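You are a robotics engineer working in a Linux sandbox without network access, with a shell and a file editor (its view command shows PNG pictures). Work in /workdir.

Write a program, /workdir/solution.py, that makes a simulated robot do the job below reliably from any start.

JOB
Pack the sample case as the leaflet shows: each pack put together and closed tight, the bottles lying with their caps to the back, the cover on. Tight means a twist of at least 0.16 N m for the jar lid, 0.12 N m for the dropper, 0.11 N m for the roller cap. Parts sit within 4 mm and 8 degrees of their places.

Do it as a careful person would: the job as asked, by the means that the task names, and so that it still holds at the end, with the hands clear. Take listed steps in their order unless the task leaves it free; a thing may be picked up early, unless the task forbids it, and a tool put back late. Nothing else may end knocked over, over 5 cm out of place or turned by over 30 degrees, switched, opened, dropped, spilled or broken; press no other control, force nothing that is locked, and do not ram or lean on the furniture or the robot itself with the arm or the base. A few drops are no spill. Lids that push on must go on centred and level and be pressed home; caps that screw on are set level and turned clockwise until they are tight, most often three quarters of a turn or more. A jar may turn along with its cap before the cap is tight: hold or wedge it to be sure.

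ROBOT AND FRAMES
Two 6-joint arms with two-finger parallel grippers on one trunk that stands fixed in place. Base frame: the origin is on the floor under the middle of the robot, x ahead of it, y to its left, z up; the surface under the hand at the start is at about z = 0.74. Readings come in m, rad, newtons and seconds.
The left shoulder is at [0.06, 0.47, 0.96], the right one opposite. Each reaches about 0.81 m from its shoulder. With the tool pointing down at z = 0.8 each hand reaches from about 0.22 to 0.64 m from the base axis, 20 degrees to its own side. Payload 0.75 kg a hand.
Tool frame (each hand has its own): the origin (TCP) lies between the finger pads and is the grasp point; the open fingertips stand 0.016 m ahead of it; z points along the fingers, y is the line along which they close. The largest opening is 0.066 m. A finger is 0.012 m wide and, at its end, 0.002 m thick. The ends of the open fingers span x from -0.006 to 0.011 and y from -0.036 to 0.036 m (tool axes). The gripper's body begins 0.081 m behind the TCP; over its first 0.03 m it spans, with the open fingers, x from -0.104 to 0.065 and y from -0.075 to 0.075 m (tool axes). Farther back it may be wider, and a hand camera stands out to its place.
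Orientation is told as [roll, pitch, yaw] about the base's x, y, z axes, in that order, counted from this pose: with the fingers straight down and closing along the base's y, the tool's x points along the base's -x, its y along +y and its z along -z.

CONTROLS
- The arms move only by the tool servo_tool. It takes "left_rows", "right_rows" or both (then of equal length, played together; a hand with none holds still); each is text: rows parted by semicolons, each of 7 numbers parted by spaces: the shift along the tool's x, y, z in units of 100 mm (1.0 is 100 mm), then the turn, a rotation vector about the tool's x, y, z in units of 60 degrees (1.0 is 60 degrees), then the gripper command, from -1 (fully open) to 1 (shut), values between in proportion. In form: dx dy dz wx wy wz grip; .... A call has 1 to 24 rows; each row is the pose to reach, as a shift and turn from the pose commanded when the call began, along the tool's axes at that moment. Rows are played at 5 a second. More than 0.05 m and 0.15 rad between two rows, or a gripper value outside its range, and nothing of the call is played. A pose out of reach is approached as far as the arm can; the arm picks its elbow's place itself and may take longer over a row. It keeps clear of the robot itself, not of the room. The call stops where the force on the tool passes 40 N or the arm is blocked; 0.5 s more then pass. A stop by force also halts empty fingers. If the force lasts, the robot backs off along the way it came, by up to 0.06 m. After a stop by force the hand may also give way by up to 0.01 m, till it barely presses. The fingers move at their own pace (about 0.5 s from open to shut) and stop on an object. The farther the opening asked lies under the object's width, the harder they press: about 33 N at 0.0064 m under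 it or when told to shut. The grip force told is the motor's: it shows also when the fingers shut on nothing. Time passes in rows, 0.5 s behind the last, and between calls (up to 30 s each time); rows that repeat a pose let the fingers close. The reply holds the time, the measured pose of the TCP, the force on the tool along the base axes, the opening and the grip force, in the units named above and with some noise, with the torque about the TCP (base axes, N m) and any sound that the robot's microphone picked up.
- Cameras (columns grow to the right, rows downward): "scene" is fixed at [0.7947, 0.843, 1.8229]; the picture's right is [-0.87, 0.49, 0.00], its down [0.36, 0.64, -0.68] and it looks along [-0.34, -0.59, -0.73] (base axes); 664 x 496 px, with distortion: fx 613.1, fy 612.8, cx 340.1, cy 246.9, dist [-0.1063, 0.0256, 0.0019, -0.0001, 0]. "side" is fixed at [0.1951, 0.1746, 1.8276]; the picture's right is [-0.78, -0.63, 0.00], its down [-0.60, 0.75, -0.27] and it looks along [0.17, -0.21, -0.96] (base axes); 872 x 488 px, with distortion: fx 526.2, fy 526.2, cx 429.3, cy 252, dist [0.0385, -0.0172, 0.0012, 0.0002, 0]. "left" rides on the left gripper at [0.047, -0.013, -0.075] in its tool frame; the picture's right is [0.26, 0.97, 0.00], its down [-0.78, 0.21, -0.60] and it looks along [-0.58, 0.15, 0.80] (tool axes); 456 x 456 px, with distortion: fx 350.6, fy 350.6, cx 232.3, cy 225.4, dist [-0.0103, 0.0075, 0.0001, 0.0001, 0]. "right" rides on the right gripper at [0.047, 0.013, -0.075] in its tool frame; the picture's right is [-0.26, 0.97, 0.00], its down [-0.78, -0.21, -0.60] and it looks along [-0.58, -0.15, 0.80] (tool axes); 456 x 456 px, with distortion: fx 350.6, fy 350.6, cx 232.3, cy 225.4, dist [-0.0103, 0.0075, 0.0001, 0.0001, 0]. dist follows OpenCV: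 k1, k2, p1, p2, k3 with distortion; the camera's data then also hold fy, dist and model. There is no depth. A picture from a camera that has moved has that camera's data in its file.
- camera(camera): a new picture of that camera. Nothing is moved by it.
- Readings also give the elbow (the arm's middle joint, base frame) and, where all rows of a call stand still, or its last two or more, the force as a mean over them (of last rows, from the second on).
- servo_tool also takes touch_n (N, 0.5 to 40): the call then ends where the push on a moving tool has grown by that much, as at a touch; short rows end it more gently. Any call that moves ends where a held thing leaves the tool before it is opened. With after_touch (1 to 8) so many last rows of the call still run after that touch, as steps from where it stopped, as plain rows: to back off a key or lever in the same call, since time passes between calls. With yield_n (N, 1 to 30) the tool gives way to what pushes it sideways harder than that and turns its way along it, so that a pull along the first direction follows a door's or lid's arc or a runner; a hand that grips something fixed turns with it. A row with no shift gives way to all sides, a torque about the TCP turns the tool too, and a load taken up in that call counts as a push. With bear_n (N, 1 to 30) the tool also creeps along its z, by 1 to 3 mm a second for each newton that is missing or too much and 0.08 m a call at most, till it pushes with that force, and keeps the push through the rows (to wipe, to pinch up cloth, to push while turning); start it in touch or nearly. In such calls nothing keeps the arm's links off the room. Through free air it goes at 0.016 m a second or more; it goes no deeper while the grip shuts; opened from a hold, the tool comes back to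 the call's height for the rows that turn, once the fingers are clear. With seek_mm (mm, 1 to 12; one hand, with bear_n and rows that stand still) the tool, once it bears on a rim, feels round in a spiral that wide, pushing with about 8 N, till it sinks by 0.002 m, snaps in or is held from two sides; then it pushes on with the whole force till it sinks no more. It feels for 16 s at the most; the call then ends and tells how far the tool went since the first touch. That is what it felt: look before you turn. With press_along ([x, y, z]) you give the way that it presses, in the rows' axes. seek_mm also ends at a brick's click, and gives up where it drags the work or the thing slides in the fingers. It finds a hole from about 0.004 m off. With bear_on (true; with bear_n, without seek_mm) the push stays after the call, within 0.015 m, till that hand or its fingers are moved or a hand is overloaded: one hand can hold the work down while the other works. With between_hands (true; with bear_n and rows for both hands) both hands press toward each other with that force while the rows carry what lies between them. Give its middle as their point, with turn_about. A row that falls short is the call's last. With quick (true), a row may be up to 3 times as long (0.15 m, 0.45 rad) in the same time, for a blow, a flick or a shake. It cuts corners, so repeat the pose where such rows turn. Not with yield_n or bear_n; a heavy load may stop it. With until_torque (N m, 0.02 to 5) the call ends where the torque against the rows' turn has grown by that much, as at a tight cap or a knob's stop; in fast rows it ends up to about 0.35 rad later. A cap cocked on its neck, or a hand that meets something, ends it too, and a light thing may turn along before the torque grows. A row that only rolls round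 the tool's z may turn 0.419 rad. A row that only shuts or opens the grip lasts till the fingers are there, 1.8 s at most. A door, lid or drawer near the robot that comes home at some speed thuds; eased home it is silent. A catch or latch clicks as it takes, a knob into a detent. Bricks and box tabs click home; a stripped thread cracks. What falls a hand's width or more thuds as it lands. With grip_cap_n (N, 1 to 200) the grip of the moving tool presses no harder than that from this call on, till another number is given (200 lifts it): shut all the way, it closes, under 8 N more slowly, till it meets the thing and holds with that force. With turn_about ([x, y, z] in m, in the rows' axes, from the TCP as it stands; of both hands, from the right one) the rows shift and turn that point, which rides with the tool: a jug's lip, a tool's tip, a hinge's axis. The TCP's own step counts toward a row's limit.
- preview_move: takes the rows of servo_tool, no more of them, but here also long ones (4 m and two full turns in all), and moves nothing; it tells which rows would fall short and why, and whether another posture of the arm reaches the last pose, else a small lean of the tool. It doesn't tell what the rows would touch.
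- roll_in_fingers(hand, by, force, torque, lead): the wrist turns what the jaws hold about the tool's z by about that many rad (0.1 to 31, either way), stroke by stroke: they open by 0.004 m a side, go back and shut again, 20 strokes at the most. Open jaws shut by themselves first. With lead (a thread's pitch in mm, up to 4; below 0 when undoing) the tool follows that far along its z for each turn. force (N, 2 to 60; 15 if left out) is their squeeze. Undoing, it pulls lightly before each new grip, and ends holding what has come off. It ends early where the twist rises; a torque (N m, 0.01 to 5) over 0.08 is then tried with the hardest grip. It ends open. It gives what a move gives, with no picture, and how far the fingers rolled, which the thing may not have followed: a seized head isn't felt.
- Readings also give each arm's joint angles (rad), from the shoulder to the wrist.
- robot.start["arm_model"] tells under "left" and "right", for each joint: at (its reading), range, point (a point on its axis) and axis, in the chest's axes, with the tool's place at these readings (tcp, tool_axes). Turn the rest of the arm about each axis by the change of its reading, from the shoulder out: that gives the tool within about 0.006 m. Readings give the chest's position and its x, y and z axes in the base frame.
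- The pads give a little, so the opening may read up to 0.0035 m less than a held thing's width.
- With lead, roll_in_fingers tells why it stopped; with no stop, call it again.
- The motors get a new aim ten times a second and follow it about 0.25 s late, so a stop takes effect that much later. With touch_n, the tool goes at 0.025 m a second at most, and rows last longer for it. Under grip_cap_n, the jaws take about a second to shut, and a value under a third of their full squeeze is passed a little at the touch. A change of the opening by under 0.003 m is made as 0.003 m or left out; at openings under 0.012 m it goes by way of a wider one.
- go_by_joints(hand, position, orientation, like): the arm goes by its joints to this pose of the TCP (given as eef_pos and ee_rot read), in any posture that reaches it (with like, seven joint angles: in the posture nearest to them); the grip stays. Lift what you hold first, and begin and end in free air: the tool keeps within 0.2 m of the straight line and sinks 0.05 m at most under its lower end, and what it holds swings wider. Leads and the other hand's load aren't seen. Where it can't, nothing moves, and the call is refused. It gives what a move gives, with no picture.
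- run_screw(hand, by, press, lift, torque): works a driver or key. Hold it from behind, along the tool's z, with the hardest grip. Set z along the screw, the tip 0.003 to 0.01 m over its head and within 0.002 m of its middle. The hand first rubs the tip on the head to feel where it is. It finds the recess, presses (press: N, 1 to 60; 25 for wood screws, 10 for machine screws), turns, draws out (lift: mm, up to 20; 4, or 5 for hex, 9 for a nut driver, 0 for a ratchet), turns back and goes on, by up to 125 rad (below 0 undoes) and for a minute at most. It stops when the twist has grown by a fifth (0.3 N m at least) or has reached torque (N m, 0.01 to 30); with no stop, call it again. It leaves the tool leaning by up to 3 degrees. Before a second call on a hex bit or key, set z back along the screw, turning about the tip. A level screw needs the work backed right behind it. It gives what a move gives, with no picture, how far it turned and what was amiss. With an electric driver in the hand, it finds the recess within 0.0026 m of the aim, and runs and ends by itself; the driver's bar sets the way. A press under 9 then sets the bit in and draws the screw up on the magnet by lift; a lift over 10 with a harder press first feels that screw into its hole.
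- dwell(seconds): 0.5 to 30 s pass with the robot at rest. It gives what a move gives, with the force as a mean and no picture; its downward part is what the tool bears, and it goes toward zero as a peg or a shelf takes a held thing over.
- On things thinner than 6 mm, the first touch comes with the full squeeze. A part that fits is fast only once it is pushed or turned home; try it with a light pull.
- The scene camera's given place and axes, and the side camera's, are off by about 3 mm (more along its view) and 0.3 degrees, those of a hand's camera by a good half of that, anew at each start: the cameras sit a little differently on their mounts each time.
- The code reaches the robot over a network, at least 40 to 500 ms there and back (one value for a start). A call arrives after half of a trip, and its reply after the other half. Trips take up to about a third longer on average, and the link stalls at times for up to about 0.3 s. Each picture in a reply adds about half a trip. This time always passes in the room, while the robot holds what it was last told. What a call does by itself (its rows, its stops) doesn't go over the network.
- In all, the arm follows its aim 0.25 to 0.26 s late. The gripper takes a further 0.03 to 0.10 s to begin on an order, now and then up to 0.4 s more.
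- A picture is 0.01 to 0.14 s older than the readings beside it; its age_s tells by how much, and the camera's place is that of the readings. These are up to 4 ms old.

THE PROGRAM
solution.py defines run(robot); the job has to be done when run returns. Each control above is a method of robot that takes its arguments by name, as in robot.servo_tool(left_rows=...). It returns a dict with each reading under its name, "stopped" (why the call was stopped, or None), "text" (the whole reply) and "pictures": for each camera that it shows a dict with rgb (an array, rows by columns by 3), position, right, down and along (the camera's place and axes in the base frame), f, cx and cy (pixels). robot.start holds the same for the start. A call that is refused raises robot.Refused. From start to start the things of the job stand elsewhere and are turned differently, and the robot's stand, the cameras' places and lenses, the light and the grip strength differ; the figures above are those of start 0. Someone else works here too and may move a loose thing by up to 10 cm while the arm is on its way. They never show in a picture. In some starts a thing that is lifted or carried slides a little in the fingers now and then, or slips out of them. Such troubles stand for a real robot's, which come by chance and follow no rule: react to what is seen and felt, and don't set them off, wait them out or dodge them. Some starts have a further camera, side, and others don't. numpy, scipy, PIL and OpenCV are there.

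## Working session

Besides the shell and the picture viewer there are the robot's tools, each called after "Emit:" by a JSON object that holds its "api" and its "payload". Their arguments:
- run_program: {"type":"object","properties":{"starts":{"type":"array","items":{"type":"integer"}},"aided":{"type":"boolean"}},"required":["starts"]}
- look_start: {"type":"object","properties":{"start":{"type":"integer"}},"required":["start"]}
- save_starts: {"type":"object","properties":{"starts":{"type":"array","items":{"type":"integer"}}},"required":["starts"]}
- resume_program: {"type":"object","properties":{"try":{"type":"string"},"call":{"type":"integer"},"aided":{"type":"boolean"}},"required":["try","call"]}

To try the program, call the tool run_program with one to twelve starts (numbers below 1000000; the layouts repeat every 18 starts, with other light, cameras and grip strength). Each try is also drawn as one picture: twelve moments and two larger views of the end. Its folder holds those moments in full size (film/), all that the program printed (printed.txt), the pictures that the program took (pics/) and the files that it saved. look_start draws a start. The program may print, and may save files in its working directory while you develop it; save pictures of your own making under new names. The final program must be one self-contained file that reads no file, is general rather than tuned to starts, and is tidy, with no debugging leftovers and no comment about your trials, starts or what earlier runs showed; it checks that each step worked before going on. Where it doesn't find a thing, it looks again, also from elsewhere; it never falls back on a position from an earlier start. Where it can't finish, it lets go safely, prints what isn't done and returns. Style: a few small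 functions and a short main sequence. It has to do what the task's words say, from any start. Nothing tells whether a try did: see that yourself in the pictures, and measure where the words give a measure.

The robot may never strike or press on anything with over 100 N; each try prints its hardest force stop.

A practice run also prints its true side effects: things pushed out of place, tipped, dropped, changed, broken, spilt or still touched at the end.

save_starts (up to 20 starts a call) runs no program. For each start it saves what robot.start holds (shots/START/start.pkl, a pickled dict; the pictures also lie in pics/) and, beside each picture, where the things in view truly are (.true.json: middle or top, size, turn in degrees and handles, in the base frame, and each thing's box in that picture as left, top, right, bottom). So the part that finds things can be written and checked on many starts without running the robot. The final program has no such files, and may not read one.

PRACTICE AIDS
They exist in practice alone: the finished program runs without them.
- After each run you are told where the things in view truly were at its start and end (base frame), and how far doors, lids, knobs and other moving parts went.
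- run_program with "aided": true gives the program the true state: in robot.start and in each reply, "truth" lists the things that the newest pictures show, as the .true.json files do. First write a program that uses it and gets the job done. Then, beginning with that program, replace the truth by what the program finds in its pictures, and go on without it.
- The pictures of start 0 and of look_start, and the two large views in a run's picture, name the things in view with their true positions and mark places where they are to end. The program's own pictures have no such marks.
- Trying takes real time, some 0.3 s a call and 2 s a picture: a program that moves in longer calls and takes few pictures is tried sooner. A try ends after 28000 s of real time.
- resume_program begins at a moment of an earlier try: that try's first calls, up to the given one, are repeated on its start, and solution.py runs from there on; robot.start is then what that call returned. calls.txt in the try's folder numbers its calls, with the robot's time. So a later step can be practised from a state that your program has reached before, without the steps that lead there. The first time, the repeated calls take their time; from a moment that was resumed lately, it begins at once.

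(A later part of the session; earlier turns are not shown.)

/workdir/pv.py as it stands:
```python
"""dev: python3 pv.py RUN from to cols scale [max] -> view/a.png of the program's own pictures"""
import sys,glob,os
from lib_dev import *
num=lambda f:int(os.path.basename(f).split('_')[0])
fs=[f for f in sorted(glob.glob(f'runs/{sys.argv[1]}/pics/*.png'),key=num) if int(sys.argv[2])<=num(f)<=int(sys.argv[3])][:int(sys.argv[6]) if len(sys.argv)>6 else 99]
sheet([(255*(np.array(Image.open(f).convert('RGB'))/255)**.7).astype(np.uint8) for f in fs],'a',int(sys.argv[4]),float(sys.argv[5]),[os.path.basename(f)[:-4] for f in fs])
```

View /workdir/view/a.png

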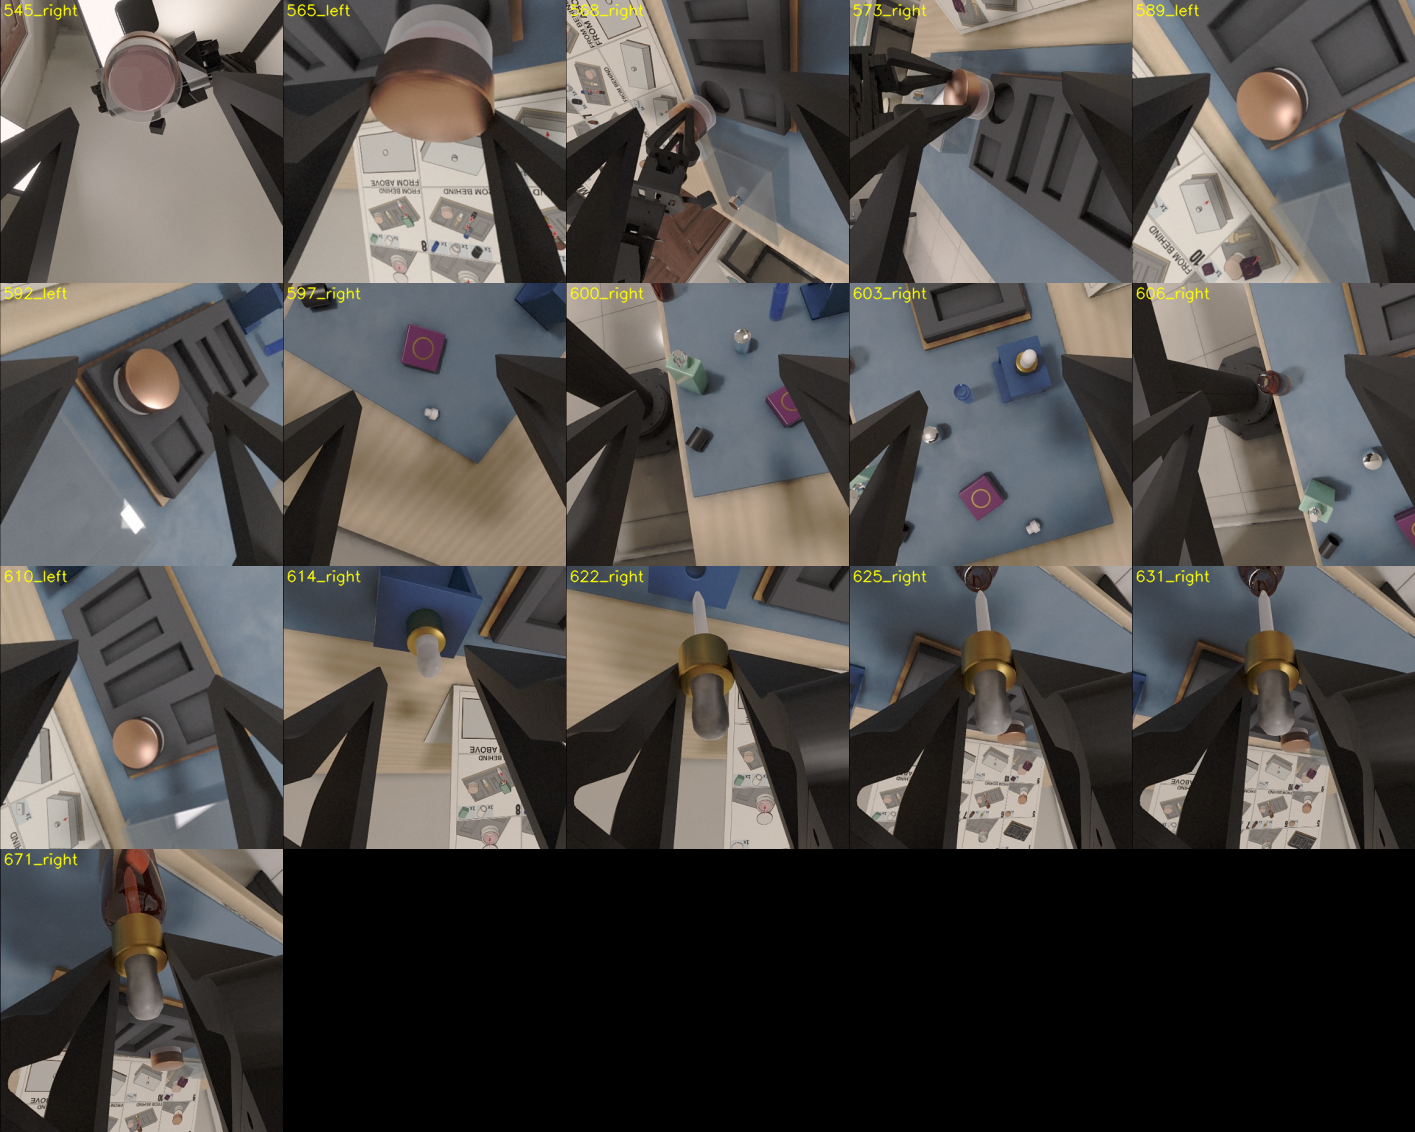

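```bash
cd /workdir; python3 pv.py 062_start310 625 700 3 1.0 6
```

```text
(no output)
```

View /workdir/view/a.png

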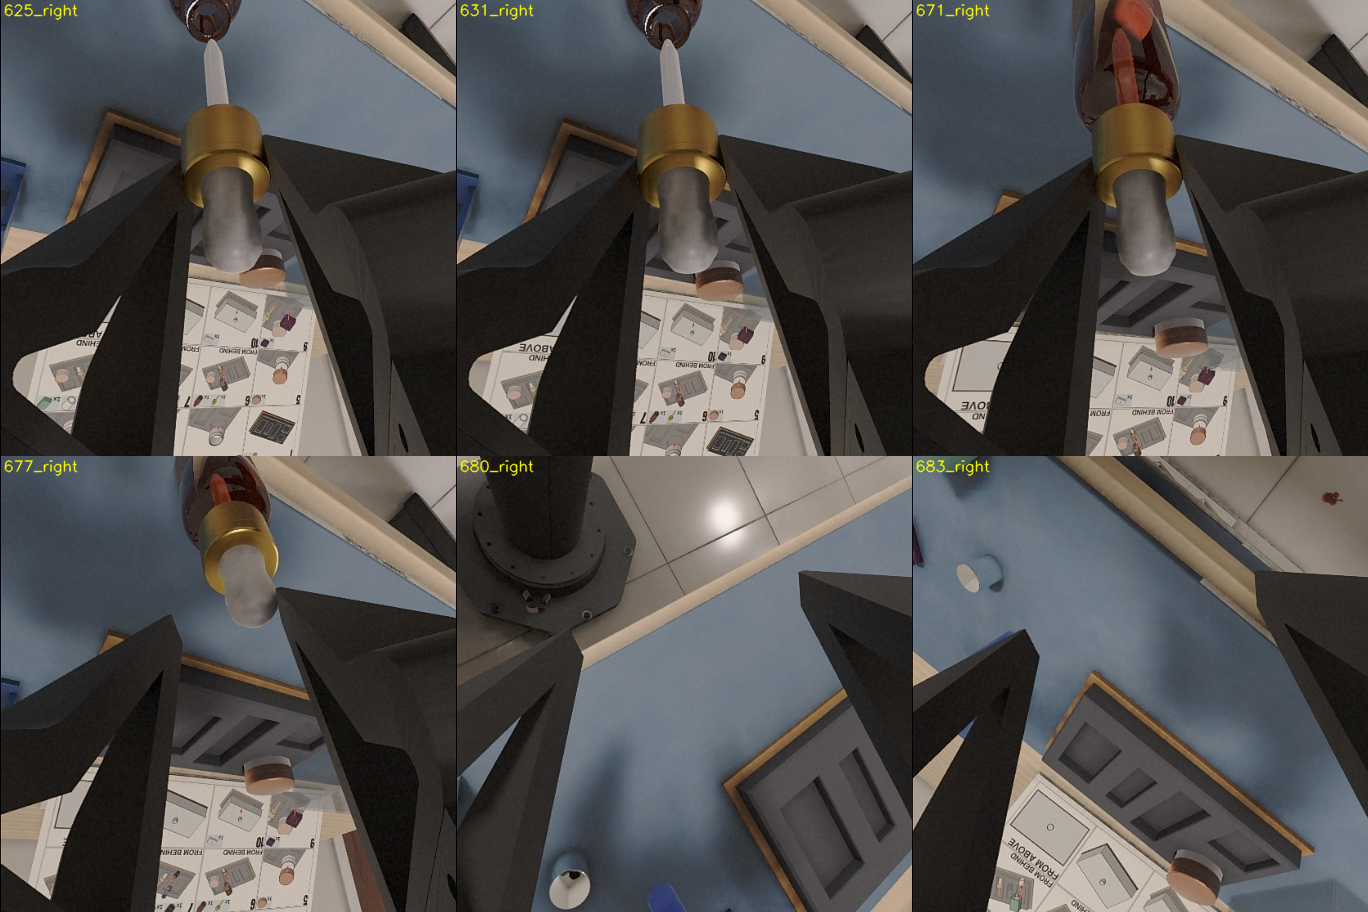

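```bash
cd /workdir; grep -n "board\|BOARD" src/e_things.py src/a_geom.py | cut -c1-170; ls runs/062_start300/pics | grep png | sort -n | awk -F_ '$1>780' | sed 's/.png//; s/_right/r/; s/_left/l/' | tr '\n' ' ' | cut -c1-1500
```

```text
src/e_things.py:5:BOARD_TOP, TABLE_TOP, FOAM_TOP = 0.75, 0.74, 26
src/e_things.py:17:    'board': Shape(block(320, 880, -10, 0), step=6),
783l 788l 806l 809l 813r 816r 820l 826r 833r 837r 849r 856r 861r 867r 877r 882r 888r 891r 896r 899r 902r 905r 908r 911r 914r 917r 920r 923r 926r 929r 932r 935r 939r 942r 945r 948r 951r 954r 957r 960r 964l 967l 970l 973l 976l 979l 982l 985l 990r 995r 998r 1001r 1004r 1007r 1010r 1014r 1017r 1031r 1034r 1039r 1042r 1045r 1048r 1051r 1054r 1058r 1061r 1064r 1067r 1070r 1073r 1076r 1079r 1082r 1085r 1088r 1091r 1094r 1098l 1103r 1110r 1116r 1127r 1134r 1138r 1150r 1157r 1160r 1172r 1180r 1184r 1188r 1198r 1203r 1208r 1223r 1226r 1231l 1235r 1242r 1248r 1252r 1263r 1268r 1274r 1285r 1288r 1292l 1343l 1364l 1368r 1376r 1381r 1384l 1388l 1407r 1410r 1413r 1416r 1421l 1426r 1433r 1439r 1453r 1460r 1464r 1479r 1486r 1492r 1498r 1508r 1513r 1516r 1530r 1533r 1537l 1543r 1551r 1557r 1570r 1577r 1583r 1586l 1590l 1612r 1615r 1618r 1621r 1626l 1630l 1634r 1641r 1645r 1659l 1666l 1672l 1675r 1679r 1693l 1700l 1705r 1710l 1713l 1716l 1723l 1727l 1731r 1734r 1753l 1756l 
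```

```bash
cd /workdir; cat src/h_measure.py
```

```text
# ---------------------------------------------------------------- measuring things that are about where they should be

class Match(namedtuple('Match', 'share count')):
    """The share of an outline that lies on edges, and the number of its points in sight."""

    @property
    def evidence(self):
        return (self.share - 0.1) * self.count ** 0.5


Guess = namedtuple('Guess', 'evidence pose parent', defaults=[None])
CERTAIN = 3.5


def best_guess(guesses):
    return max(guesses, key=lambda guess: guess.evidence, default=Guess(0, None))


class Freedom:
    """How far a thing, with all that is on it, may be off: three shifts (mm) and three turns (degrees) in given axes."""

    def __init__(self, cell, thing, shifts, turns, axes):
        self.thing, self.spread = thing, np.r_[np.multiply(shifts, MM), np.multiply(turns, DEG)]
        self.parts = [(part, inv(thing.pose) @ part.pose) for part in cell.on(thing)]
        self.pivot = inv(thing.pose) @ axes

    def move(self, step):
        return self.pivot @ screw(step) @ inv(self.pivot)

    def sights(self, view):
        return [(Sight(view, part.shape, [part]), self.thing.seen(view), local) for part, local in self.parts]

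    def search(self, views, fine=MM):
        """The step, on a grid over the whole spread, with most of the outline on edges."""
        sizes = np.repeat([fine, 1.5 * fine / self.thing.shape.radius], 3)
        axes = [span(2.5 * spread, size) if spread > size else [0] for spread, size in zip(self.spread, sizes)]
        shifts, scored = grid(*axes[:3]), []
        for turned in grid(*axes[3:]):
            score = -0.5 * ((shifts / self.spread[:3]) ** 2).sum(1) - 0.5 * ((turned / self.spread[3:]) ** 2).sum()
            for sight, seen, local in (row for view in views for row in self.sights(view)):
                poses = np.repeat([seen @ self.move([0, 0, 0, *turned]) @ local], len(shifts), 0)
                outline = sight.outline(poses[0])
                poses[:, :3, 3] += shifts @ (seen @ self.pivot)[:3, :3].T
                score += sight.view.agreement(outline, poses, 1.2)
            scored.append((score.max(), *shifts[score.argmax()], *turned))
        return np.array(max(scored)[1:])


def adjust(cell, views, *freedoms, wobble=0.0, search=True):
    """Moves things to where the pictures show them; the cameras after the first may be off by wobble (mm). Gives a Match each."""
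    for view in views:
        cell.furnish(view)
    rows = [(i, len(freedoms) + k, *row) for i, freedom in enumerate(freedoms)
            for k, view in enumerate(views) for row in freedom.sights(view)]

    def place(x):
        x = x.reshape(-1, 6)
        moves = [freedom.move(step) for freedom, step in zip(freedoms, x)] + [screw(step) for step in x[len(freedoms):]]
        return [moves[k] @ seen @ moves[i] @ local for i, k, _, seen, local in rows]

    spread = [freedom.spread for freedom in freedoms] + [np.repeat([wobble * MM * (k > 0), 0], 3) for k in range(len(views))]
    first = [freedom.search(views[:1] if wobble else views) if search else np.zeros(6) for freedom in freedoms]
    reaches = (4, 4, 3, 2, 2, 2) if search else (7, 5, 4, 3, 2, 2)
    found = fit([row[2] for row in rows], place, np.ravel(spread), reaches, np.r_[np.ravel(first), [0] * 6 * len(views)], 8)
    for freedom, step in zip(freedoms, found.x.reshape(-1, 6)):
        freedom.thing.local = freedom.thing.local @ freedom.move(step)
    owners = np.array([row[0] for row in rows])
    counts = np.bincount(owners, found.count)
    matches = [Match(*pair) for pair in zip(np.bincount(owners, found.match) / np.maximum(counts, 20), counts)]
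    H.STATE.get('quiet') or note('  adjust', *[(f.thing.name, (x * [1e3, 1e3, 1e3, 57, 57, 57]).round(1).tolist(), round(float(s.share), 2)) for f, x, s in zip(freedoms, found.x.reshape(-1, 6), matches)], found.count)
    return matches


def resting(cell, thing, doubt=3.0, height=0.1):
    tilt = 2 if abs(thing.pose[2, 2] * norm(thing.pose[:2, 2])) > 0.03 else 0.05
    yaw = min(2 * doubt, 0.05 * doubt / thing.shape.radius)
    return Freedom(cell, thing, [doubt, doubt, height], [tilt, tilt, yaw], shift(thing.middle))


def in_hand(cell, thing, doubt=1.5):
    return Freedom(cell, thing, [doubt, 0.3, doubt], [1, 3 * doubt, 1], thing.root.pose @ shift(PADS))


def in_other_hand(cell, thing, doubt=2.5):
    return Freedom(cell, thing, [doubt] * 3, [doubt / 2] * 3, shift(thing.middle))


def is_absent(match):
    return match.share < 0.15 and match.count > 20


def confirm(thing, match):
    """Gives a thing up for lost if it does not show where it should."""
    if is_absent(match):
        thing.lose()
        raise Trouble(f'the {thing.name} is not where it was')


def shows_stem(view, insert):
    """Whether the end of the insert that faces the camera is plain, though its mirroring ball should be there."""
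    seen = insert.seen(view)
    disc = carry(seen, lathe((1, 17), (2.5, 17), (4, 17)) * MM)
    shades = sample(view.rgb, view.project(disc)).mean(1)
    facing = unit(seen[:3, 3]) @ seen[:3, 2] < -0.5 and not view.hidden(disc, [insert]).any()
    return facing and shades.std() < 0.15 * shades.mean()


def measure_held(cell, view, thing):
    """Measures how a thing lies in the hand, also if it has slid. Of the cover, the hand's camera sees too little."""
    start, tries = thing.local, []
    H.STATE['quiet'] = 1
    for doubt in () if thing.name == 'cover' else (1, 1.5, 4.5):
        thing.local = start
        adjust(cell, [view], in_hand(cell, thing, doubt), search=doubt > 1)
        match, = adjust(cell, [view], in_hand(cell, thing), search=False)
        tries.append(Guess(match.evidence - 0.1 * doubt, thing.local))
    thing.local = best_guess(tries).pose if tries else start
    H.STATE['quiet'] = 0
    note('  held', thing.name, np.array([t.evidence for t in tries]), tries and match.share, (small_step(shift(PADS), thing.local @ inv(start) @ shift(PADS)) * [1e3, 1e3, 1e3, 57, 57, 57]).round(1))
    if thing.name == 'insert' and shows_stem(view, thing):
        thing.local = thing.local @ shift(Z * 24 * MM) @ turn(X * np.pi)
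        raise Trouble('the insert is held upside down')
```

```bash
cd /workdir; python3 pv.py 062_start300 813 900 5 0.6 15; cp view/a.png view/b.png;  python3 pv.py 062_start300 985 1045 5 0.6 15
```

```text
(no output)
```

View /workdir/view/b.png

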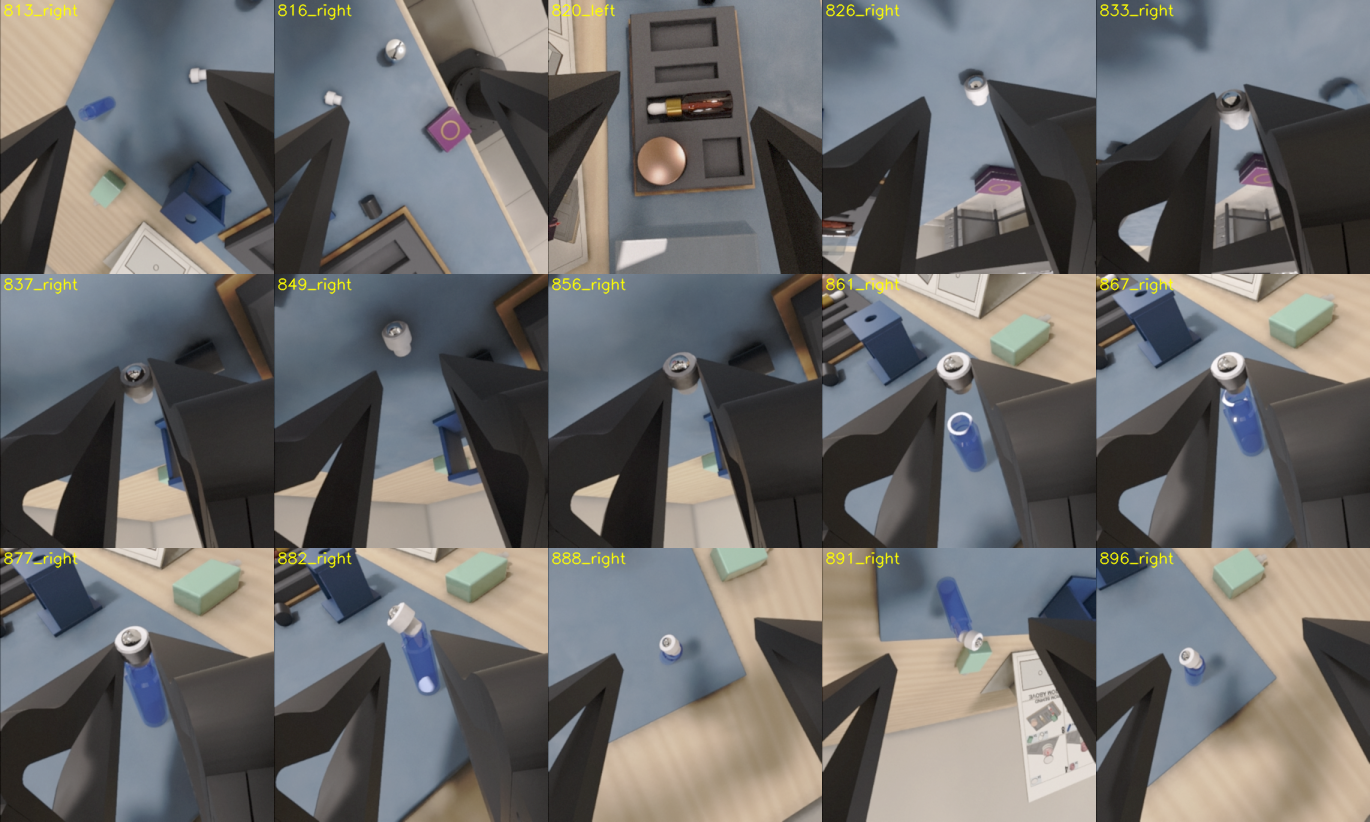

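View /workdir/view/a.png

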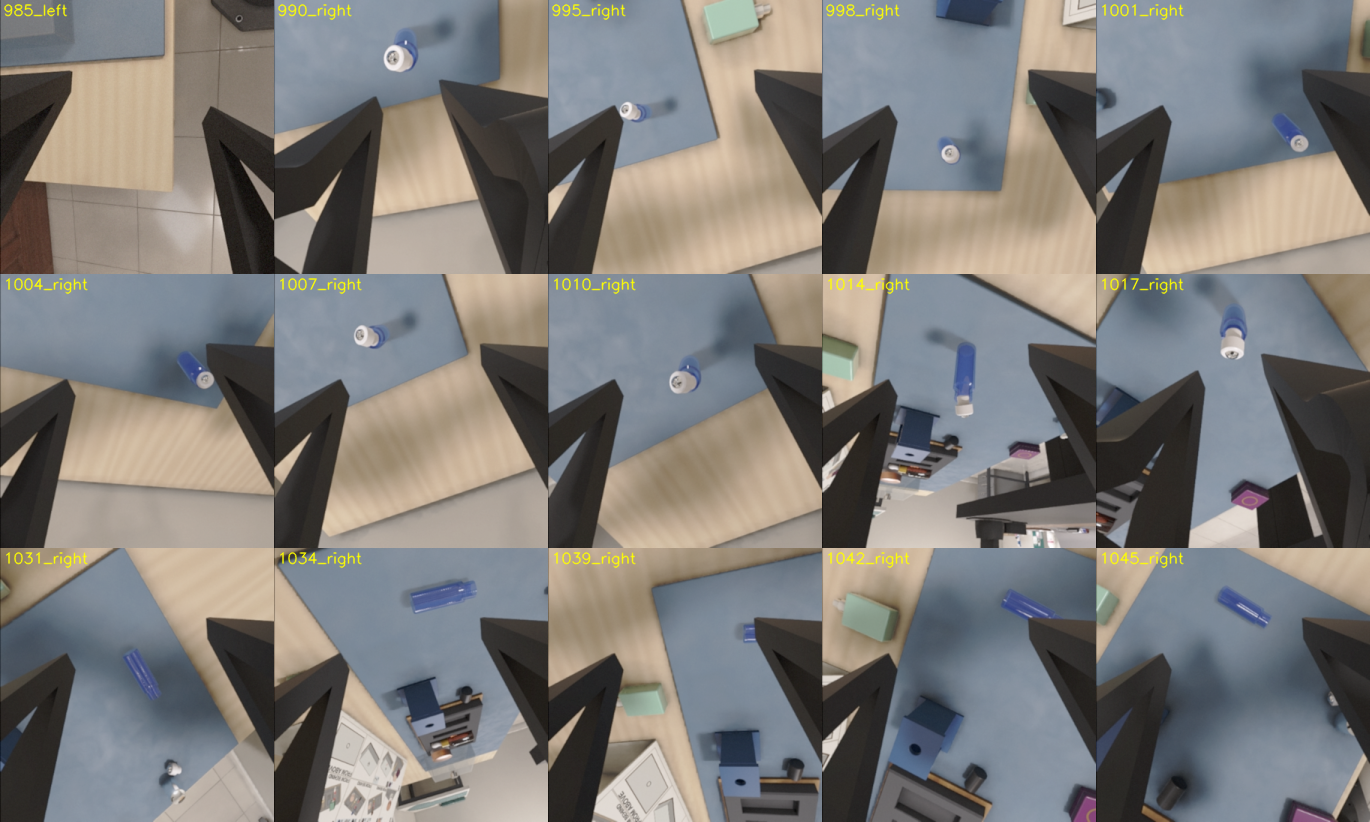

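```bash
cd /workdir; for r in 053 054 055 056 057 058 059 060 061 062; do cat runs/${r}_start*/printed.txt 2>/dev/null; done | grep "^Setback" | sort | uniq -c | sort -rn | head -50; grep -l "did not snap" runs/0[56]*/printed.txt
```

```text
     20 Setback: cannot find the insert.
     16 Setback: the insert did not snap in.
     13 Setback: the jar is not where it was.
      7 Setback: the roller bottle is not where it was.
      7 Setback: found no way to set the roller cap down.
      6 Setback: missed the dropper bottle.
      6 Setback: found no way to take the roller cap.
      6 Setback: found no free way.
      5 Setback: the perfume cap is not where it was.
      5 Setback: the dropper bottle is not where it was.
      5 Setback: missed the lid.
      4 Setback: the roller cap is not where it was.
      4 Setback: the roller bottle does not seem to be in its seat.
      4 Setback: the insert did not go into its seat.
      4 Setback: the cover is not where it was.
      4 Setback: the cover did not go into its seat.
      3 Setback: the lid is not where it was.
      3 Setback: the insert is not where it was.
      3 Setback: the insert does not seem to be in its seat.
      3 Setback: the cup is not where it was.
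      3 Setback: the cover slipped out of the left hand.
      3 Setback: found no way to set the insert down.
      2 Setback: the perfume bottle slipped out of the right hand.
      2 Setback: the liner is not where it was.
      2 Setback: the left arm was stopped: stopped in row 5 (left hand): the force on the tool passed its limit at 40 N (the readings are from after the stop); the commanded pose is now the measured one.
      2 Setback: the left arm was stopped: stopped in row 4 (left hand): the force on the tool passed its limit at 40 N (the readings are from after the stop); the commanded pose is now the measured one.
      2 Setback: the left arm cannot reach there.
      2 Setback: the jar slipped out of the left hand.
      2 Setback: the compact is not where it was.
      2 Setback: found no place to stand the dropper bottle.
      2 Setback: found no case.
      2 Setback: could not calibrate the right arm.
      2 Setback: cannot find the jar.
      2 Setback: cannot find the dropper.
      1 Setback: the roller bottle slipped out of the right hand.
      1 Setback: the right arm was stopped: stopped in row 1 (right hand): the force on the tool passed its limit at 40 N (the readings are from after the stop); the commanded pose is now the measured one.
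      1 Setback: the right arm cannot reach there.
      1 Setback: the perfume bottle did not go into its seat.
      1 Setback: the liner slipped out of the left hand.
      1 Setback: the lid does not seem to be in its seat.
      1 Setback: the lid did not go into its seat.
      1 Setback: the left arm was stopped: stopped in row 20 (left hand): the force on the tool passed its limit at 40 N (the readings are from after the stop); the commanded pose is now the measured one.
      1 Setback: the left arm was stopped: stopped in row 2 (left hand): the force on the tool passed its limit at 48 N (the readings are from after the stop); the commanded pose is now the measured one.
      1 Setback: the left arm was stopped: stopped in row 2 (left hand): the force on the tool passed its limit at 40 N (the readings are from after the stop); the commanded pose is now the measured one.
      1 Setback: the jar does not seem to be in its seat.
      1 Setback: the hanger is not where it was.
      1 Setback: the dropper is not where it was.
      1 Setback: the dropper did not go into its seat.
      1 Setback: the dropper bottle slipped out of the right hand.
      1 Setback: the cover does not seem to be in its seat.
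runs/053_start108/printed.txt
runs/055_start131/printed.txt
runs/058_start215/printed.txt
runs/062_start300/printed.txt
```

```bash
cd /workdir; sed -n '/^def look_twice/,$p' src/k_find.py
```

```text
def look_twice(cell, target, distances=(0.16, 0.21), merit=from_above, arms=None):
    """Two pictures of a spot from different sides."""
    views = look_at(cell, target, distances, merit, arms)
    return views + [other for view in views for other in look_at(
        cell, target, distances, lambda towards_eye: min(0.8, angle(towards_eye, view.pose[:3, 3] - target)), arms)]


def survey(cell):
    """Pictures of the whole board and the table round it."""
    spots = [(x * (-1) ** row, y, 0) for row, y in enumerate(np.linspace(-0.5, 0.5, 8)) for x in (-0.1, 0.12)]
    return [view for spot in carry(cell['board'].pose, spots) for view in look_at(cell, spot, (0.27, 0.33), from_above)]


BLUE, GREY, WOOD_GLOW = np.array([80, 105, 125]), (-0.08, 0.04), (0.06, -0.06, 0)
COLOURS = {
    'hanger': (-0.38, 0.48, 4.16), 'cup': (0.28, 0.12, 4.44), 'lid': (0.19, -0.19, 4.84), 'liner': (-0.09, 0.05, 5.53),
    'compact': (0.46, 0.43, 4.12), 'dropper bottle': (0.27, 0.05, 3.36), 'roller bottle': (-0.34, 0.77, 4.05),
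    'perfume bottle': (-0.38, -0.07, 4.83), 'dropper': (-0.08, 0.04, 5.16), 'roller cap': (-0.07, 0.04, 3.79),
    'insert': (-0.08, 0.05, 5.25), 'perfume cap': (-0.06, 0, 5.1), 'jar': (-0.08, 0.04, 5.05),
}


def balance(cell, arm, views):
    """Sets the gains that make the board BLUE in a hand's camera."""
    spots, colours = carry(cell['board'].pose, grid(span(0.14, 0.02), span(0.42, 0.02), [0])), []
    for view in views:
        cell.furnish(view)
        points = carry(inv(view.pose), spots)
        colours.append(sample(view.rgb, view.project(points[view.inside(view.project(points)) & ~view.hidden(points)])))
    arm.gain = BLUE / np.median(np.vstack(colours), axis=0)


RIMS = {'jar': (26.2, 18), 'cup': (24, 28), 'liner': (23.6, 8), 'lid': (26.5, 16), 'perfume cap': (11.3, 27), 'cover': (11.7, 74)}
SPOTS = np.stack(np.meshgrid(np.arange(-0.16, 0.32, 0.005), np.arange(-0.64, 0.64, 0.005), [0], indexing='ij'), -1)[:, :, 0]


def ground(cell, points):
    """The level of table, board or foam under these points."""
    def over(name):
        return (abs(carry(inv(cell[name].pose), points)[..., :2]) < cell[name].shape.corners.max(0)[:2]).all(-1)

    return np.where(over('case'), BOARD_TOP + FOAM_TOP * MM, np.where(over('board'), BOARD_TOP, TABLE_TOP))


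def cue_map(cell, views, height, cue):
    """The mean of cue(view, points) over the near views, for points at this height over each spot of the table."""
    spots = carry(cell['board'].pose, SPOTS.reshape(-1, 3))
    spots[:, 2] = ground(cell, spots) + height
    sums, counts = np.zeros((2, len(spots)))
    for view in views:
        points = carry(inv(view.pose), spots)
        near = np.flatnonzero(view.inside(view.project(points), 8) & (norm(points, axis=1) < 0.5)
                              & (unit(view.pose[:3, 3] - spots)[:, 2] > 0.55))
        near = near[~view.hidden(points[near], extra=2 * MM)]
        if len(near):
            sums[near] += cue(view, points[near])
            counts[near] += 1
    return (sums / (counts + 0.5)).reshape(SPOTS.shape[:2])


def tints(view, points):
    """What a view shows at these points (in the camera's frame), in the terms of COLOURS."""
    red, green, blue = np.log(sample(cv2.blur(view.rgb, (3, 3)), view.project(points)) * view.arm.gain + 12).T
    return np.c_[red - green, blue - green, green]


def colour_map(cell, views, colour, height, size, reach):
    """How much each spot looks like the middle of a patch of this colour and size that does not run on beyond reach."""
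    def likeness(view, points):
        off, glow = tints(view, points) - colour, np.outer(ground(cell, carry(view.pose, points)) == TABLE_TOP, WOOD_GLOW)
        return np.exp(-0.5 * np.minimum(norm(off / spread, axis=1), norm((off - glow) / spread, axis=1)) ** 2)

    spread = [0.08 + 0.08 * norm(np.subtract(colour[:2], GREY))] * 2 + [0.45]
    alike = cv2.GaussianBlur(cue_map(cell, views, height, likeness), (0, 0), size / 0.01)
    around = [cv2.warpAffine(alike, np.c_[np.eye(2), step[:2]], alike.shape[::-1], borderMode=cv2.BORDER_REPLICATE)
              for step in ring(reach / 0.005, 0, count=24)]
    return alike - np.add(around[:12], around[12:]).max(0) / 2


def rim_map(cell, views, radius, height):
    """How clearly there is a level circle of this radius round each spot."""
    rim = ring(radius, 0, count=20)

    def roundness(view, points):
        poses = np.repeat([inv(view.pose)], len(points), 0)
        poses[:, :3, 3] = points
        return np.max([view.agreement((rim + nudge, np.cross(rim, Z)), poses, 1.5)
                       for nudge in grid([-1.25, 1.25], [-1.25, 1.25], [0]) * MM], axis=0) / len(rim)

    return cue_map(cell, views, height, roundness)


def has_fallen(thing):
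    """Whether a lost thing was last seen above the board."""
    return thing.last is not None and bool(carry(thing.last, thing.shape.corners)[:, 2].min() > BOARD_TOP + 4 * MM)


def likely_spots(cell, thing, views, count):
    """The free places where the pictures most look like a thing; on the case only if it has fallen."""
    for view in views:
        cell.furnish(view)
    low, size, high = np.sort(np.ptp(thing.shape.corners, axis=0)) / 2
    maps = [rim_map(cell, views, *np.multiply(RIMS[thing.name], MM))] if thing.name in RIMS else []
    if thing.name in COLOURS:
        maps.append(np.maximum(*(colour_map(cell, views, COLOURS[thing.name], z, size, high + 7 * MM) for z in (low, high))))
    found = []
    for scores in maps:
        for other in cell.known():
            if other.name not in ['board'] + ['case'] * has_fallen(thing) and other.root not in cell.arms:
                corners = (carry(inv(cell['board'].pose) @ other.pose, other.shape.corners) - SPOTS[0, 0]) / 0.005
                hull = cv2.convexHull(np.int32(corners[:, [1, 0]].round()))
                cv2.polylines(cv2.fillConvexPoly(scores, hull, 0), [hull], True, 0, 2)
        for least in [1.3 / count * scores.max()] * count:
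            if scores.max() > least:
                spot = SPOTS.reshape(-1, 3)[scores.argmax()]
                scores[norm(SPOTS - spot, axis=2) < 0.03] = 0
                found += [spot] * all(norm(spot - known) > 0.012 for known in found)
    return carry(cell['board'].pose, np.reshape(found, (-1, 3)))


def whole(cell, thing):
    """The shape of a thing with all that is on it."""
    parts = [piece + Z * part.local[2, 3] / MM for part in cell.on(thing) if part is not thing for piece in part.shape.pieces]
    return Shape(*thing.shape.pieces, *parts, step=3) if parts else thing.shape


def headings(shape, tipped, spot, level):
    """A shape that is tipped by so many degrees, on a level and with its middle over a spot, turned every way."""
    lever = shape.radius * (np.sin(tipped * DEG) if shape.round else 1)
    yaws = np.linspace(0, 2 * np.pi, int(2 * np.pi * lever / min(0.006, shape.radius / 4)) + 1, endpoint=False)
    return [screw([*spot[:2], level, 0, 0, yaw]) @ stance(shape, tipped) for yaw in yaws if 1 < tipped < 180 or yaw < np.pi]


def stances(cell, name, shape, spot):
    """How far a shape may be tipped (degrees) and on what levels it may rest with its middle over a spot."""
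    levels = np.unique(ground(cell, spot + ring(shape.radius + 5 * MM, 0, count=8)))
    width, _, height = np.ptp(shape.corners, axis=0)
    if name in ('hanger', 'cover'):
        options = [0] + [1] * (len(levels) > 1)
    else:
        options = [90] if name == 'dropper' else [90, 0] if 'bottle' in name else [90, 0, 149 if name == 'insert' else 180]
        options += [] if len(levels) == 1 and name not in ('insert', 'dropper') else [15, 30] if width > height else [75, 105]
    return itertools.product(options, levels)


def showing(views, spot, count=5):
    """The nearest views that show a spot."""
    points = [carry(inv(view.pose), spot)[None] for view in views]
    ranked = [(norm(point), k) for k, (view, point) in enumerate(zip(views, points))
              if view.inside(view.project(point), 20)[0] and not view.hidden(point, extra=4 * MM)[0]]
    return [views[k] for _, k in sorted(ranked)[:count]]


def weigh(cell, thing, guess, views, shifts, turns, aligned=False):
    """Fits a guess to the pictures and gives it their evidence; the thing stays unknown."""
    thing.put(guess.pose, guess.parent)
    match, = adjust(cell, views, Freedom(cell, thing, shifts, turns, shift(thing.middle)), wobble=1 - aligned, search=aligned)
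    pose, thing.parent, thing.local = thing.pose, None, None
    for view in views:
        cell.furnish(view)
    return Guess(match.evidence * guess.evidence, pose, guess.parent)


def is_vacant(cell, shape, pose):
    """Whether a shape at this pose leaves room for the parts that are known."""
    return all(min(other.distance(carry(pose, shape.skin)).min(),
                   shape.distance(carry(inv(pose) @ other.pose, other.shape.skin)).min()) > -4 * MM
               for other in cell.loose() if other.name in COLOURS)


def vote(views, shape, pose, shifts):
    """The sum of the views' scans over a square of shifts; all views but the first may be a step off."""
    first, *others = (scan(view, shape, pose, shifts, 1.4, most=40) for view in views)
    side = round(len(shifts) ** 0.5)
    return first + sum(0.2 * other + 0.8 * cv2.dilate(other.reshape(side, side), None).ravel() for other in others)


def relief(case, parts):
    """A map of the heights of the case, with its pockets and these parts, in steps of 1 mm with the middle at 250."""
    heights = np.zeros((500, 500), np.float32)
    pieces = [carry(inv(case.pose) @ part.pose, piece * MM) / MM for part in parts for piece in part.shape.pieces]
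    for piece in [*case.shape.pieces, *POCKETS, *sorted(pieces, key=lambda piece: piece[:, 2].max())]:
        cv2.fillConvexPoly(heights, cv2.convexHull(np.int32(piece[:, :2].round() + 250)), piece[:, 2].max() * MM)
    return cv2.erode(heights, None)[..., None]


def tumbles(cell, shape, spot, views, shifts):
    """The likeliest poses near a spot for a shape that has come to rest aslant in a pocket of the case or on a pack."""
    case, found = cell['case'], []
    heights = relief(case, [part for part in cell.on(case) if part is not case])
    for tipped in range(15, 180, 15):
        for pose in headings(shape, tipped, spot, BOARD_TOP + FOAM_TOP * MM):
            points = carry(inv(case.pose) @ pose, shape.points[np.argsort(shape.points @ pose[2, :3])])
            under = points[np.unique((points[:, :2] / (4 * MM)).round() @ [1, 1j], return_index=True)[1]]
            under = under + (shifts @ case.pose[:3, :3])[:, None]
            rises = (sample(heights, under[..., :2] / MM + 250)[..., 0] - under[..., 2]).max(1)
            scores = vote(views, shape, pose, shifts + np.outer(rises, Z)) * (abs(rises) > 2 * MM)
            found.append((scores.max(), tipped, shift(shifts[scores.argmax()] + Z * rises[scores.argmax()]) @ pose))
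    return sorted(found, key=lambda row: -row[0])[:6]


def guess_near(cell, thing, spot, views):
    """The pose near a spot that the edges speak for most."""
    shape = whole(cell, thing)
    height = min(np.ptp(shape.corners, axis=0)) * (1.2 if thing.name == 'cover' else 0.5)
    views = showing(views, np.r_[spot[:2], ground(cell, spot) + height])
    across = span(min(0.01 + 0.3 * shape.radius, 0.026), 0.002)
    shifts, firsts, others = grid(across, across, [0]), [], []
    for tipped, level in stances(cell, thing.name, shape, spot) if views else ():
        poses = headings(shape, tipped, spot, level)
        scores = np.array([vote(views, shape, pose, shifts) for pose in poses])
        for found in (firsts, others, others):
            k, j = np.unravel_index(scores.argmax(), scores.shape)
            found.append((scores[k, j], tipped, shift(shifts[j]) @ poses[k]))
            scores[np.ix_([pose[:3, 2] @ poses[k][:3, 2] > 0.7 for pose in poses], norm(shifts - shifts[j], axis=1) < 0.003)] = 0
    if views and has_fallen(thing) and thing.name != 'cover' and ground(cell, spot) > BOARD_TOP:
        firsts += tumbles(cell, shape, spot, views, shifts)
    guesses = [weigh(cell, thing, Guess(1 if tipped in (0, 90) else 0.85, pose), views, [2, 2, 0.3 + tilt / 3], [tilt, tilt, 5])
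               for _, tipped, pose in firsts + sorted(others, key=lambda row: -row[0])[:4]
               for tilt in [8 if tipped % 90 else 0.1]]
    return best_guess(guess for guess in guesses if is_vacant(cell, shape, guess.pose))


def align(cell, view, thing):
    """Shifts a view so that it shows a loose thing exactly where that is taken to be."""
    local = thing.local
    adjust(cell, [view], Freedom(cell, thing, [3, 3, 0.5], [0.3, 0.3, 0.6], shift(thing.middle)))
    view.pose, thing.local = local @ inv(thing.local) @ view.pose, local


def perches(shape, pose, depth):
    """The poses in which a shape that has missed its pocket by a little rests with one end on the rim."""
    corners = carry(pose, shape.corners)
    under = np.r_[carry(pose, shape.middle)[:2], corners[:, 2].min()]
    return [screw([*under + way * 5.5 * MM + Z * (depth - fall / 2), *np.cross(way, Z) * fall / length]) @ shift(-under) @ pose
            for way in (X, -X, Y, -Y) for fall in (depth, 1.7 * depth) if (length := np.ptp(corners @ way)) > 0.035]


def look_at_seat(cell, thing, seat):
    base, shape = cell[seat.base], whole(cell, thing)
    views = look_twice(cell, carry(seats(cell, seat)[0], shape.middle), np.array([0.14, 0.19]) + shape.radius)
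    if not views:
        raise Trouble(f'found no way to look at the seat of the {thing.name}')
    if base.root in cell.loose():
        confirm(base.root, *adjust(cell, views, resting(cell, base.root, 4), wobble=1))
    return views


def guess_in_case(cell, thing, seat):
    """Looks till it is clear whether a thing lies in its place in the case or is perched on the rim."""
    case, shape, views = cell['case'], whole(cell, thing), []
    slack, turns = np.array([1.2, 1.2, 0.2]), np.array([0.5, 0.5, 1.2]) * MM / shape.radius / DEG
    for trust in (1, 1.15, 1.3):
        views += look_at_seat(cell, thing, seat)
        for view in views:
            align(cell, view, case)
        pose = seats(cell, seat)[0]
        seated = weigh(cell, thing, Guess(trust, pose, case), views, slack, turns, True)
        perched = best_guess(weigh(cell, thing, Guess(0.85 * trust, perch), views, 1.35 * slack, 1.35 * turns, True)
                             for perch in perches(shape, pose, min(0.95 * seat.entry, 20 * MM)))
        note('seated?', thing.name, seated.evidence, perched.evidence)
        best = best_guess([seated._replace(pose=pose), perched])
        if best.evidence < 1.5 or best.evidence > CERTAIN and abs(seated.evidence - perched.evidence) > 0.8:
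            break
    return best


COVERS = {'cup': ('jar', 12, 35), 'liner': ('cup', 12, 35), 'lid': ('liner', 12, 35), 'insert': ('roller bottle', 2.5, 66)}


def own_colour(cell, views, thing, base):
    """How much of the base's mouth has this part's colour and not that of the part under it, whose outline is much the same."""
    if thing.name not in COVERS:
        return 1.0
    under, radius, height = COVERS[thing.name]
    found = []
    for view in views:
        points = carry(base.seen(view), lathe((radius / 2, height), (radius, height)) * MM)
        found += list(tints(view, points)[view.inside(view.project(points)) & ~view.hidden(points, cell.on(base), 2 * MM)])
    own, other = (norm((np.reshape(found, (-1, 3)) - COLOURS[name]) * [1, 1, 0.25], axis=1) for name in (thing.name, under))
    note('    own colour', thing.name, len(found), (own < other).sum())
    return ((own < other).sum() + 0.5) / (len(found) + 1)


def slants(shape, pose):
    """The poses in which a flat round part that has slid to one side rests aslant on its seat."""
    middle = carry(pose, shape.middle)
    return [screw([*middle + way * tilt * 15 * MM + Z * 2 * MM, *np.cross(Z, way) * tilt]) @ shift(-middle) @ pose
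            for way in ring(1, 0, count=8) for tilt in (14 * DEG, 26 * DEG)]


def guess_seated(cell, thing, seat):
    """A guess that a lost thing is in a seat or aslant on it, if it was near that."""
    base = cell[seat.base]
    if not base.known or thing.last is None or norm((seats(cell, seat)[0] - thing.last)[:2, 3]) > 0.13:
        return Guess(0, None)
    if base.name == 'case':
        return guess_in_case(cell, thing, seat)
    views, pose = look_at_seat(cell, thing, seat), seats(cell, seat)[0]
    for view in views:
        align(cell, view, base.root)
    seated = best_guess(weigh(cell, thing, Guess(1 - 20 * abs(up), raised(pose, up)), views, [2, 2, 1.3], [3, 3, 1], True)
                        for up in np.array([-4, 0, 4, 8]) * MM)
    aslant = [weigh(cell, thing, Guess(0.8, slant), views, [2, 2, 1.3], [3, 3, 1], True)
              for slant in slants(thing.shape, pose) if base.name == 'jar']
    best = best_guess([Guess(seated.evidence + 2.5 * (thing.name == 'insert'), pose, base),
                       *(guess for guess in aslant if angle(guess.pose[:3, 2], Z) > 9 * DEG)])
    note('seated?', thing.name, seated.evidence, best.evidence, best.parent is base)
    return best._replace(evidence=best.evidence * own_colour(cell, views, thing, base))


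HOLE_SHADE = {'roller cap': 0.055, 'perfume cap': 0.72}


def end_shades(cell, view, cap):
    """For the foot and the top of a cap: how squarely the view shows it, and how dark it is beside the surroundings."""
    adjust(cell, [view], resting(cell, cap))
    around = np.median(sample(view.rgb, view.project(carry(inv(view.pose), cap.middle + ring(0.03, -0.01)))))
    ends, disc = [cap.seen(view) @ shift(Z * end * MM) for end in (0, 27)], lathe((1.5, 0), (3, 0), (4.5, 0)) * MM
    return [(side * unit(end[:3, 3]) @ end[:3, 2] * (1 - view.hidden(carry(end, disc), [cap]).mean()),
             np.percentile(sample(view.rgb, view.project(carry(end, disc))).mean(1), 25) / (around + 1))
            for side, end in zip((1, -1), ends)]


def turn_right_way(cell, cap):
    """Turns a lying cap end for end if its top is the darker one, which is the hole."""
    axis = cap.pose[:3, 2]
    views = [view for way in (axis, -axis) for view in look_at(
        cell, cap.middle, (0.17, 0.24), lambda towards_eye: 3 * min(towards_eye @ way, 0.75), lowest=0.05, count=100)]
    if ends := [max(end) for end in zip(*(end_shades(cell, view, cap) for view in views))]:
        foot, top = (shade if facing > 0.3 else HOLE_SHADE[cap.name] for facing, shade in ends)
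        note('  ends', cap.name, np.array(ends), 'FLIP' if top < foot else '')
        [H.show(cell, view, [cap], f'ends_{cap.name}{k}'.replace(' ', '_'), 3, 50) for k, view in enumerate(views)]
        if top < foot:
            cap.local = cap.local @ END_FOR_END


def find(cell, thing, views, enough, count, best=Guess(0, None)):
    """Tries so many spots and puts a thing where the views and closer looks show it, if there is enough evidence."""
    guesses = [guess_near(cell, thing, spot, views) for spot in likely_spots(cell, thing, views, count)]
    for guess in sorted(guesses, key=lambda guess: -guess.evidence)[:3]:
        if guess.evidence > max(0.3, 0.4 * best.evidence):
            thing.put(guess.pose)
            spot = thing.middle
            views += look_twice(cell, spot)
            thing.local = None
            for view in views:
                cell.furnish(view)
            best = best_guess([best, guess_near(cell, thing, spot, views)])
    note('found', thing.name, np.array([guess.evidence for guess in guesses]), best.evidence)
    if best.evidence > enough:
        thing.put(best.pose, best.parent)
        H.check(cell, thing)
    return thing.known


def orient_caps(cell, things):
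    for thing in things:
        if thing.name.endswith(' cap') and thing in cell.loose() and abs(thing.pose[2, 2]) < 0.5:
            turn_right_way(cell, thing)


def search(cell, thing):
    """Looks for a lost thing round where it was, and then all over the table."""
    if thing.name == 'case':
        return find_case(cell)
    own = [] if thing.name == 'hanger' else [SEATS[thing.name]] + [HANGER] * (thing.name == 'dropper')
    seated = best_guess(guess_seated(cell, thing, seat) for seat in own)
    if seated.evidence > CERTAIN:
        return thing.put(seated.pose, seated.parent)
    spots = [] if thing.last is None else carry(thing.last, thing.shape.middle) * [1, 1, 0] + ring(0.06, BOARD_TOP, count=5)
    views = [view for spot in spots for view in look_at(cell, spot, (0.25, 0.3), from_above)]
    for enough, count in ((CERTAIN, 5), (3, 9), (2.2, 18)):
        if views and find(cell, thing, views, enough, count, seated):
            return orient_caps(cell, [thing])
        views += survey(cell) if enough > 2.2 else []
    raise Trouble(f'cannot find the {thing.name}')


def review(cell, *things):
    """Looks whether the loose things round these are still where they were."""
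    due = [other for other in cell.loose() if any(other.distance(thing.middle) < 0.22 for thing in things)]
    while due:
        first = min(due, key=lambda thing: thing.middle[1])
        spot = np.mean([thing.middle for thing in due if norm(thing.middle - first.middle) < 0.16], axis=0)
        for view in look_at(cell, spot, (0.27, 0.31), from_above):
            for thing in [thing for thing in due if view.inside(view.project(carry(thing.seen(view), thing.shape.middle)), 40)]:
                local, middle = thing.local, thing.middle
                match, = adjust(cell, [view], resting(cell, thing))
                off, thing.local = norm(thing.middle - middle), local
                if match.count > 20:
                    due.remove(thing)
                    confirm(thing, match._replace(share=match.share - 0.2 * (off > 6 * MM)))
        due = [thing for thing in due if thing is not first]
```

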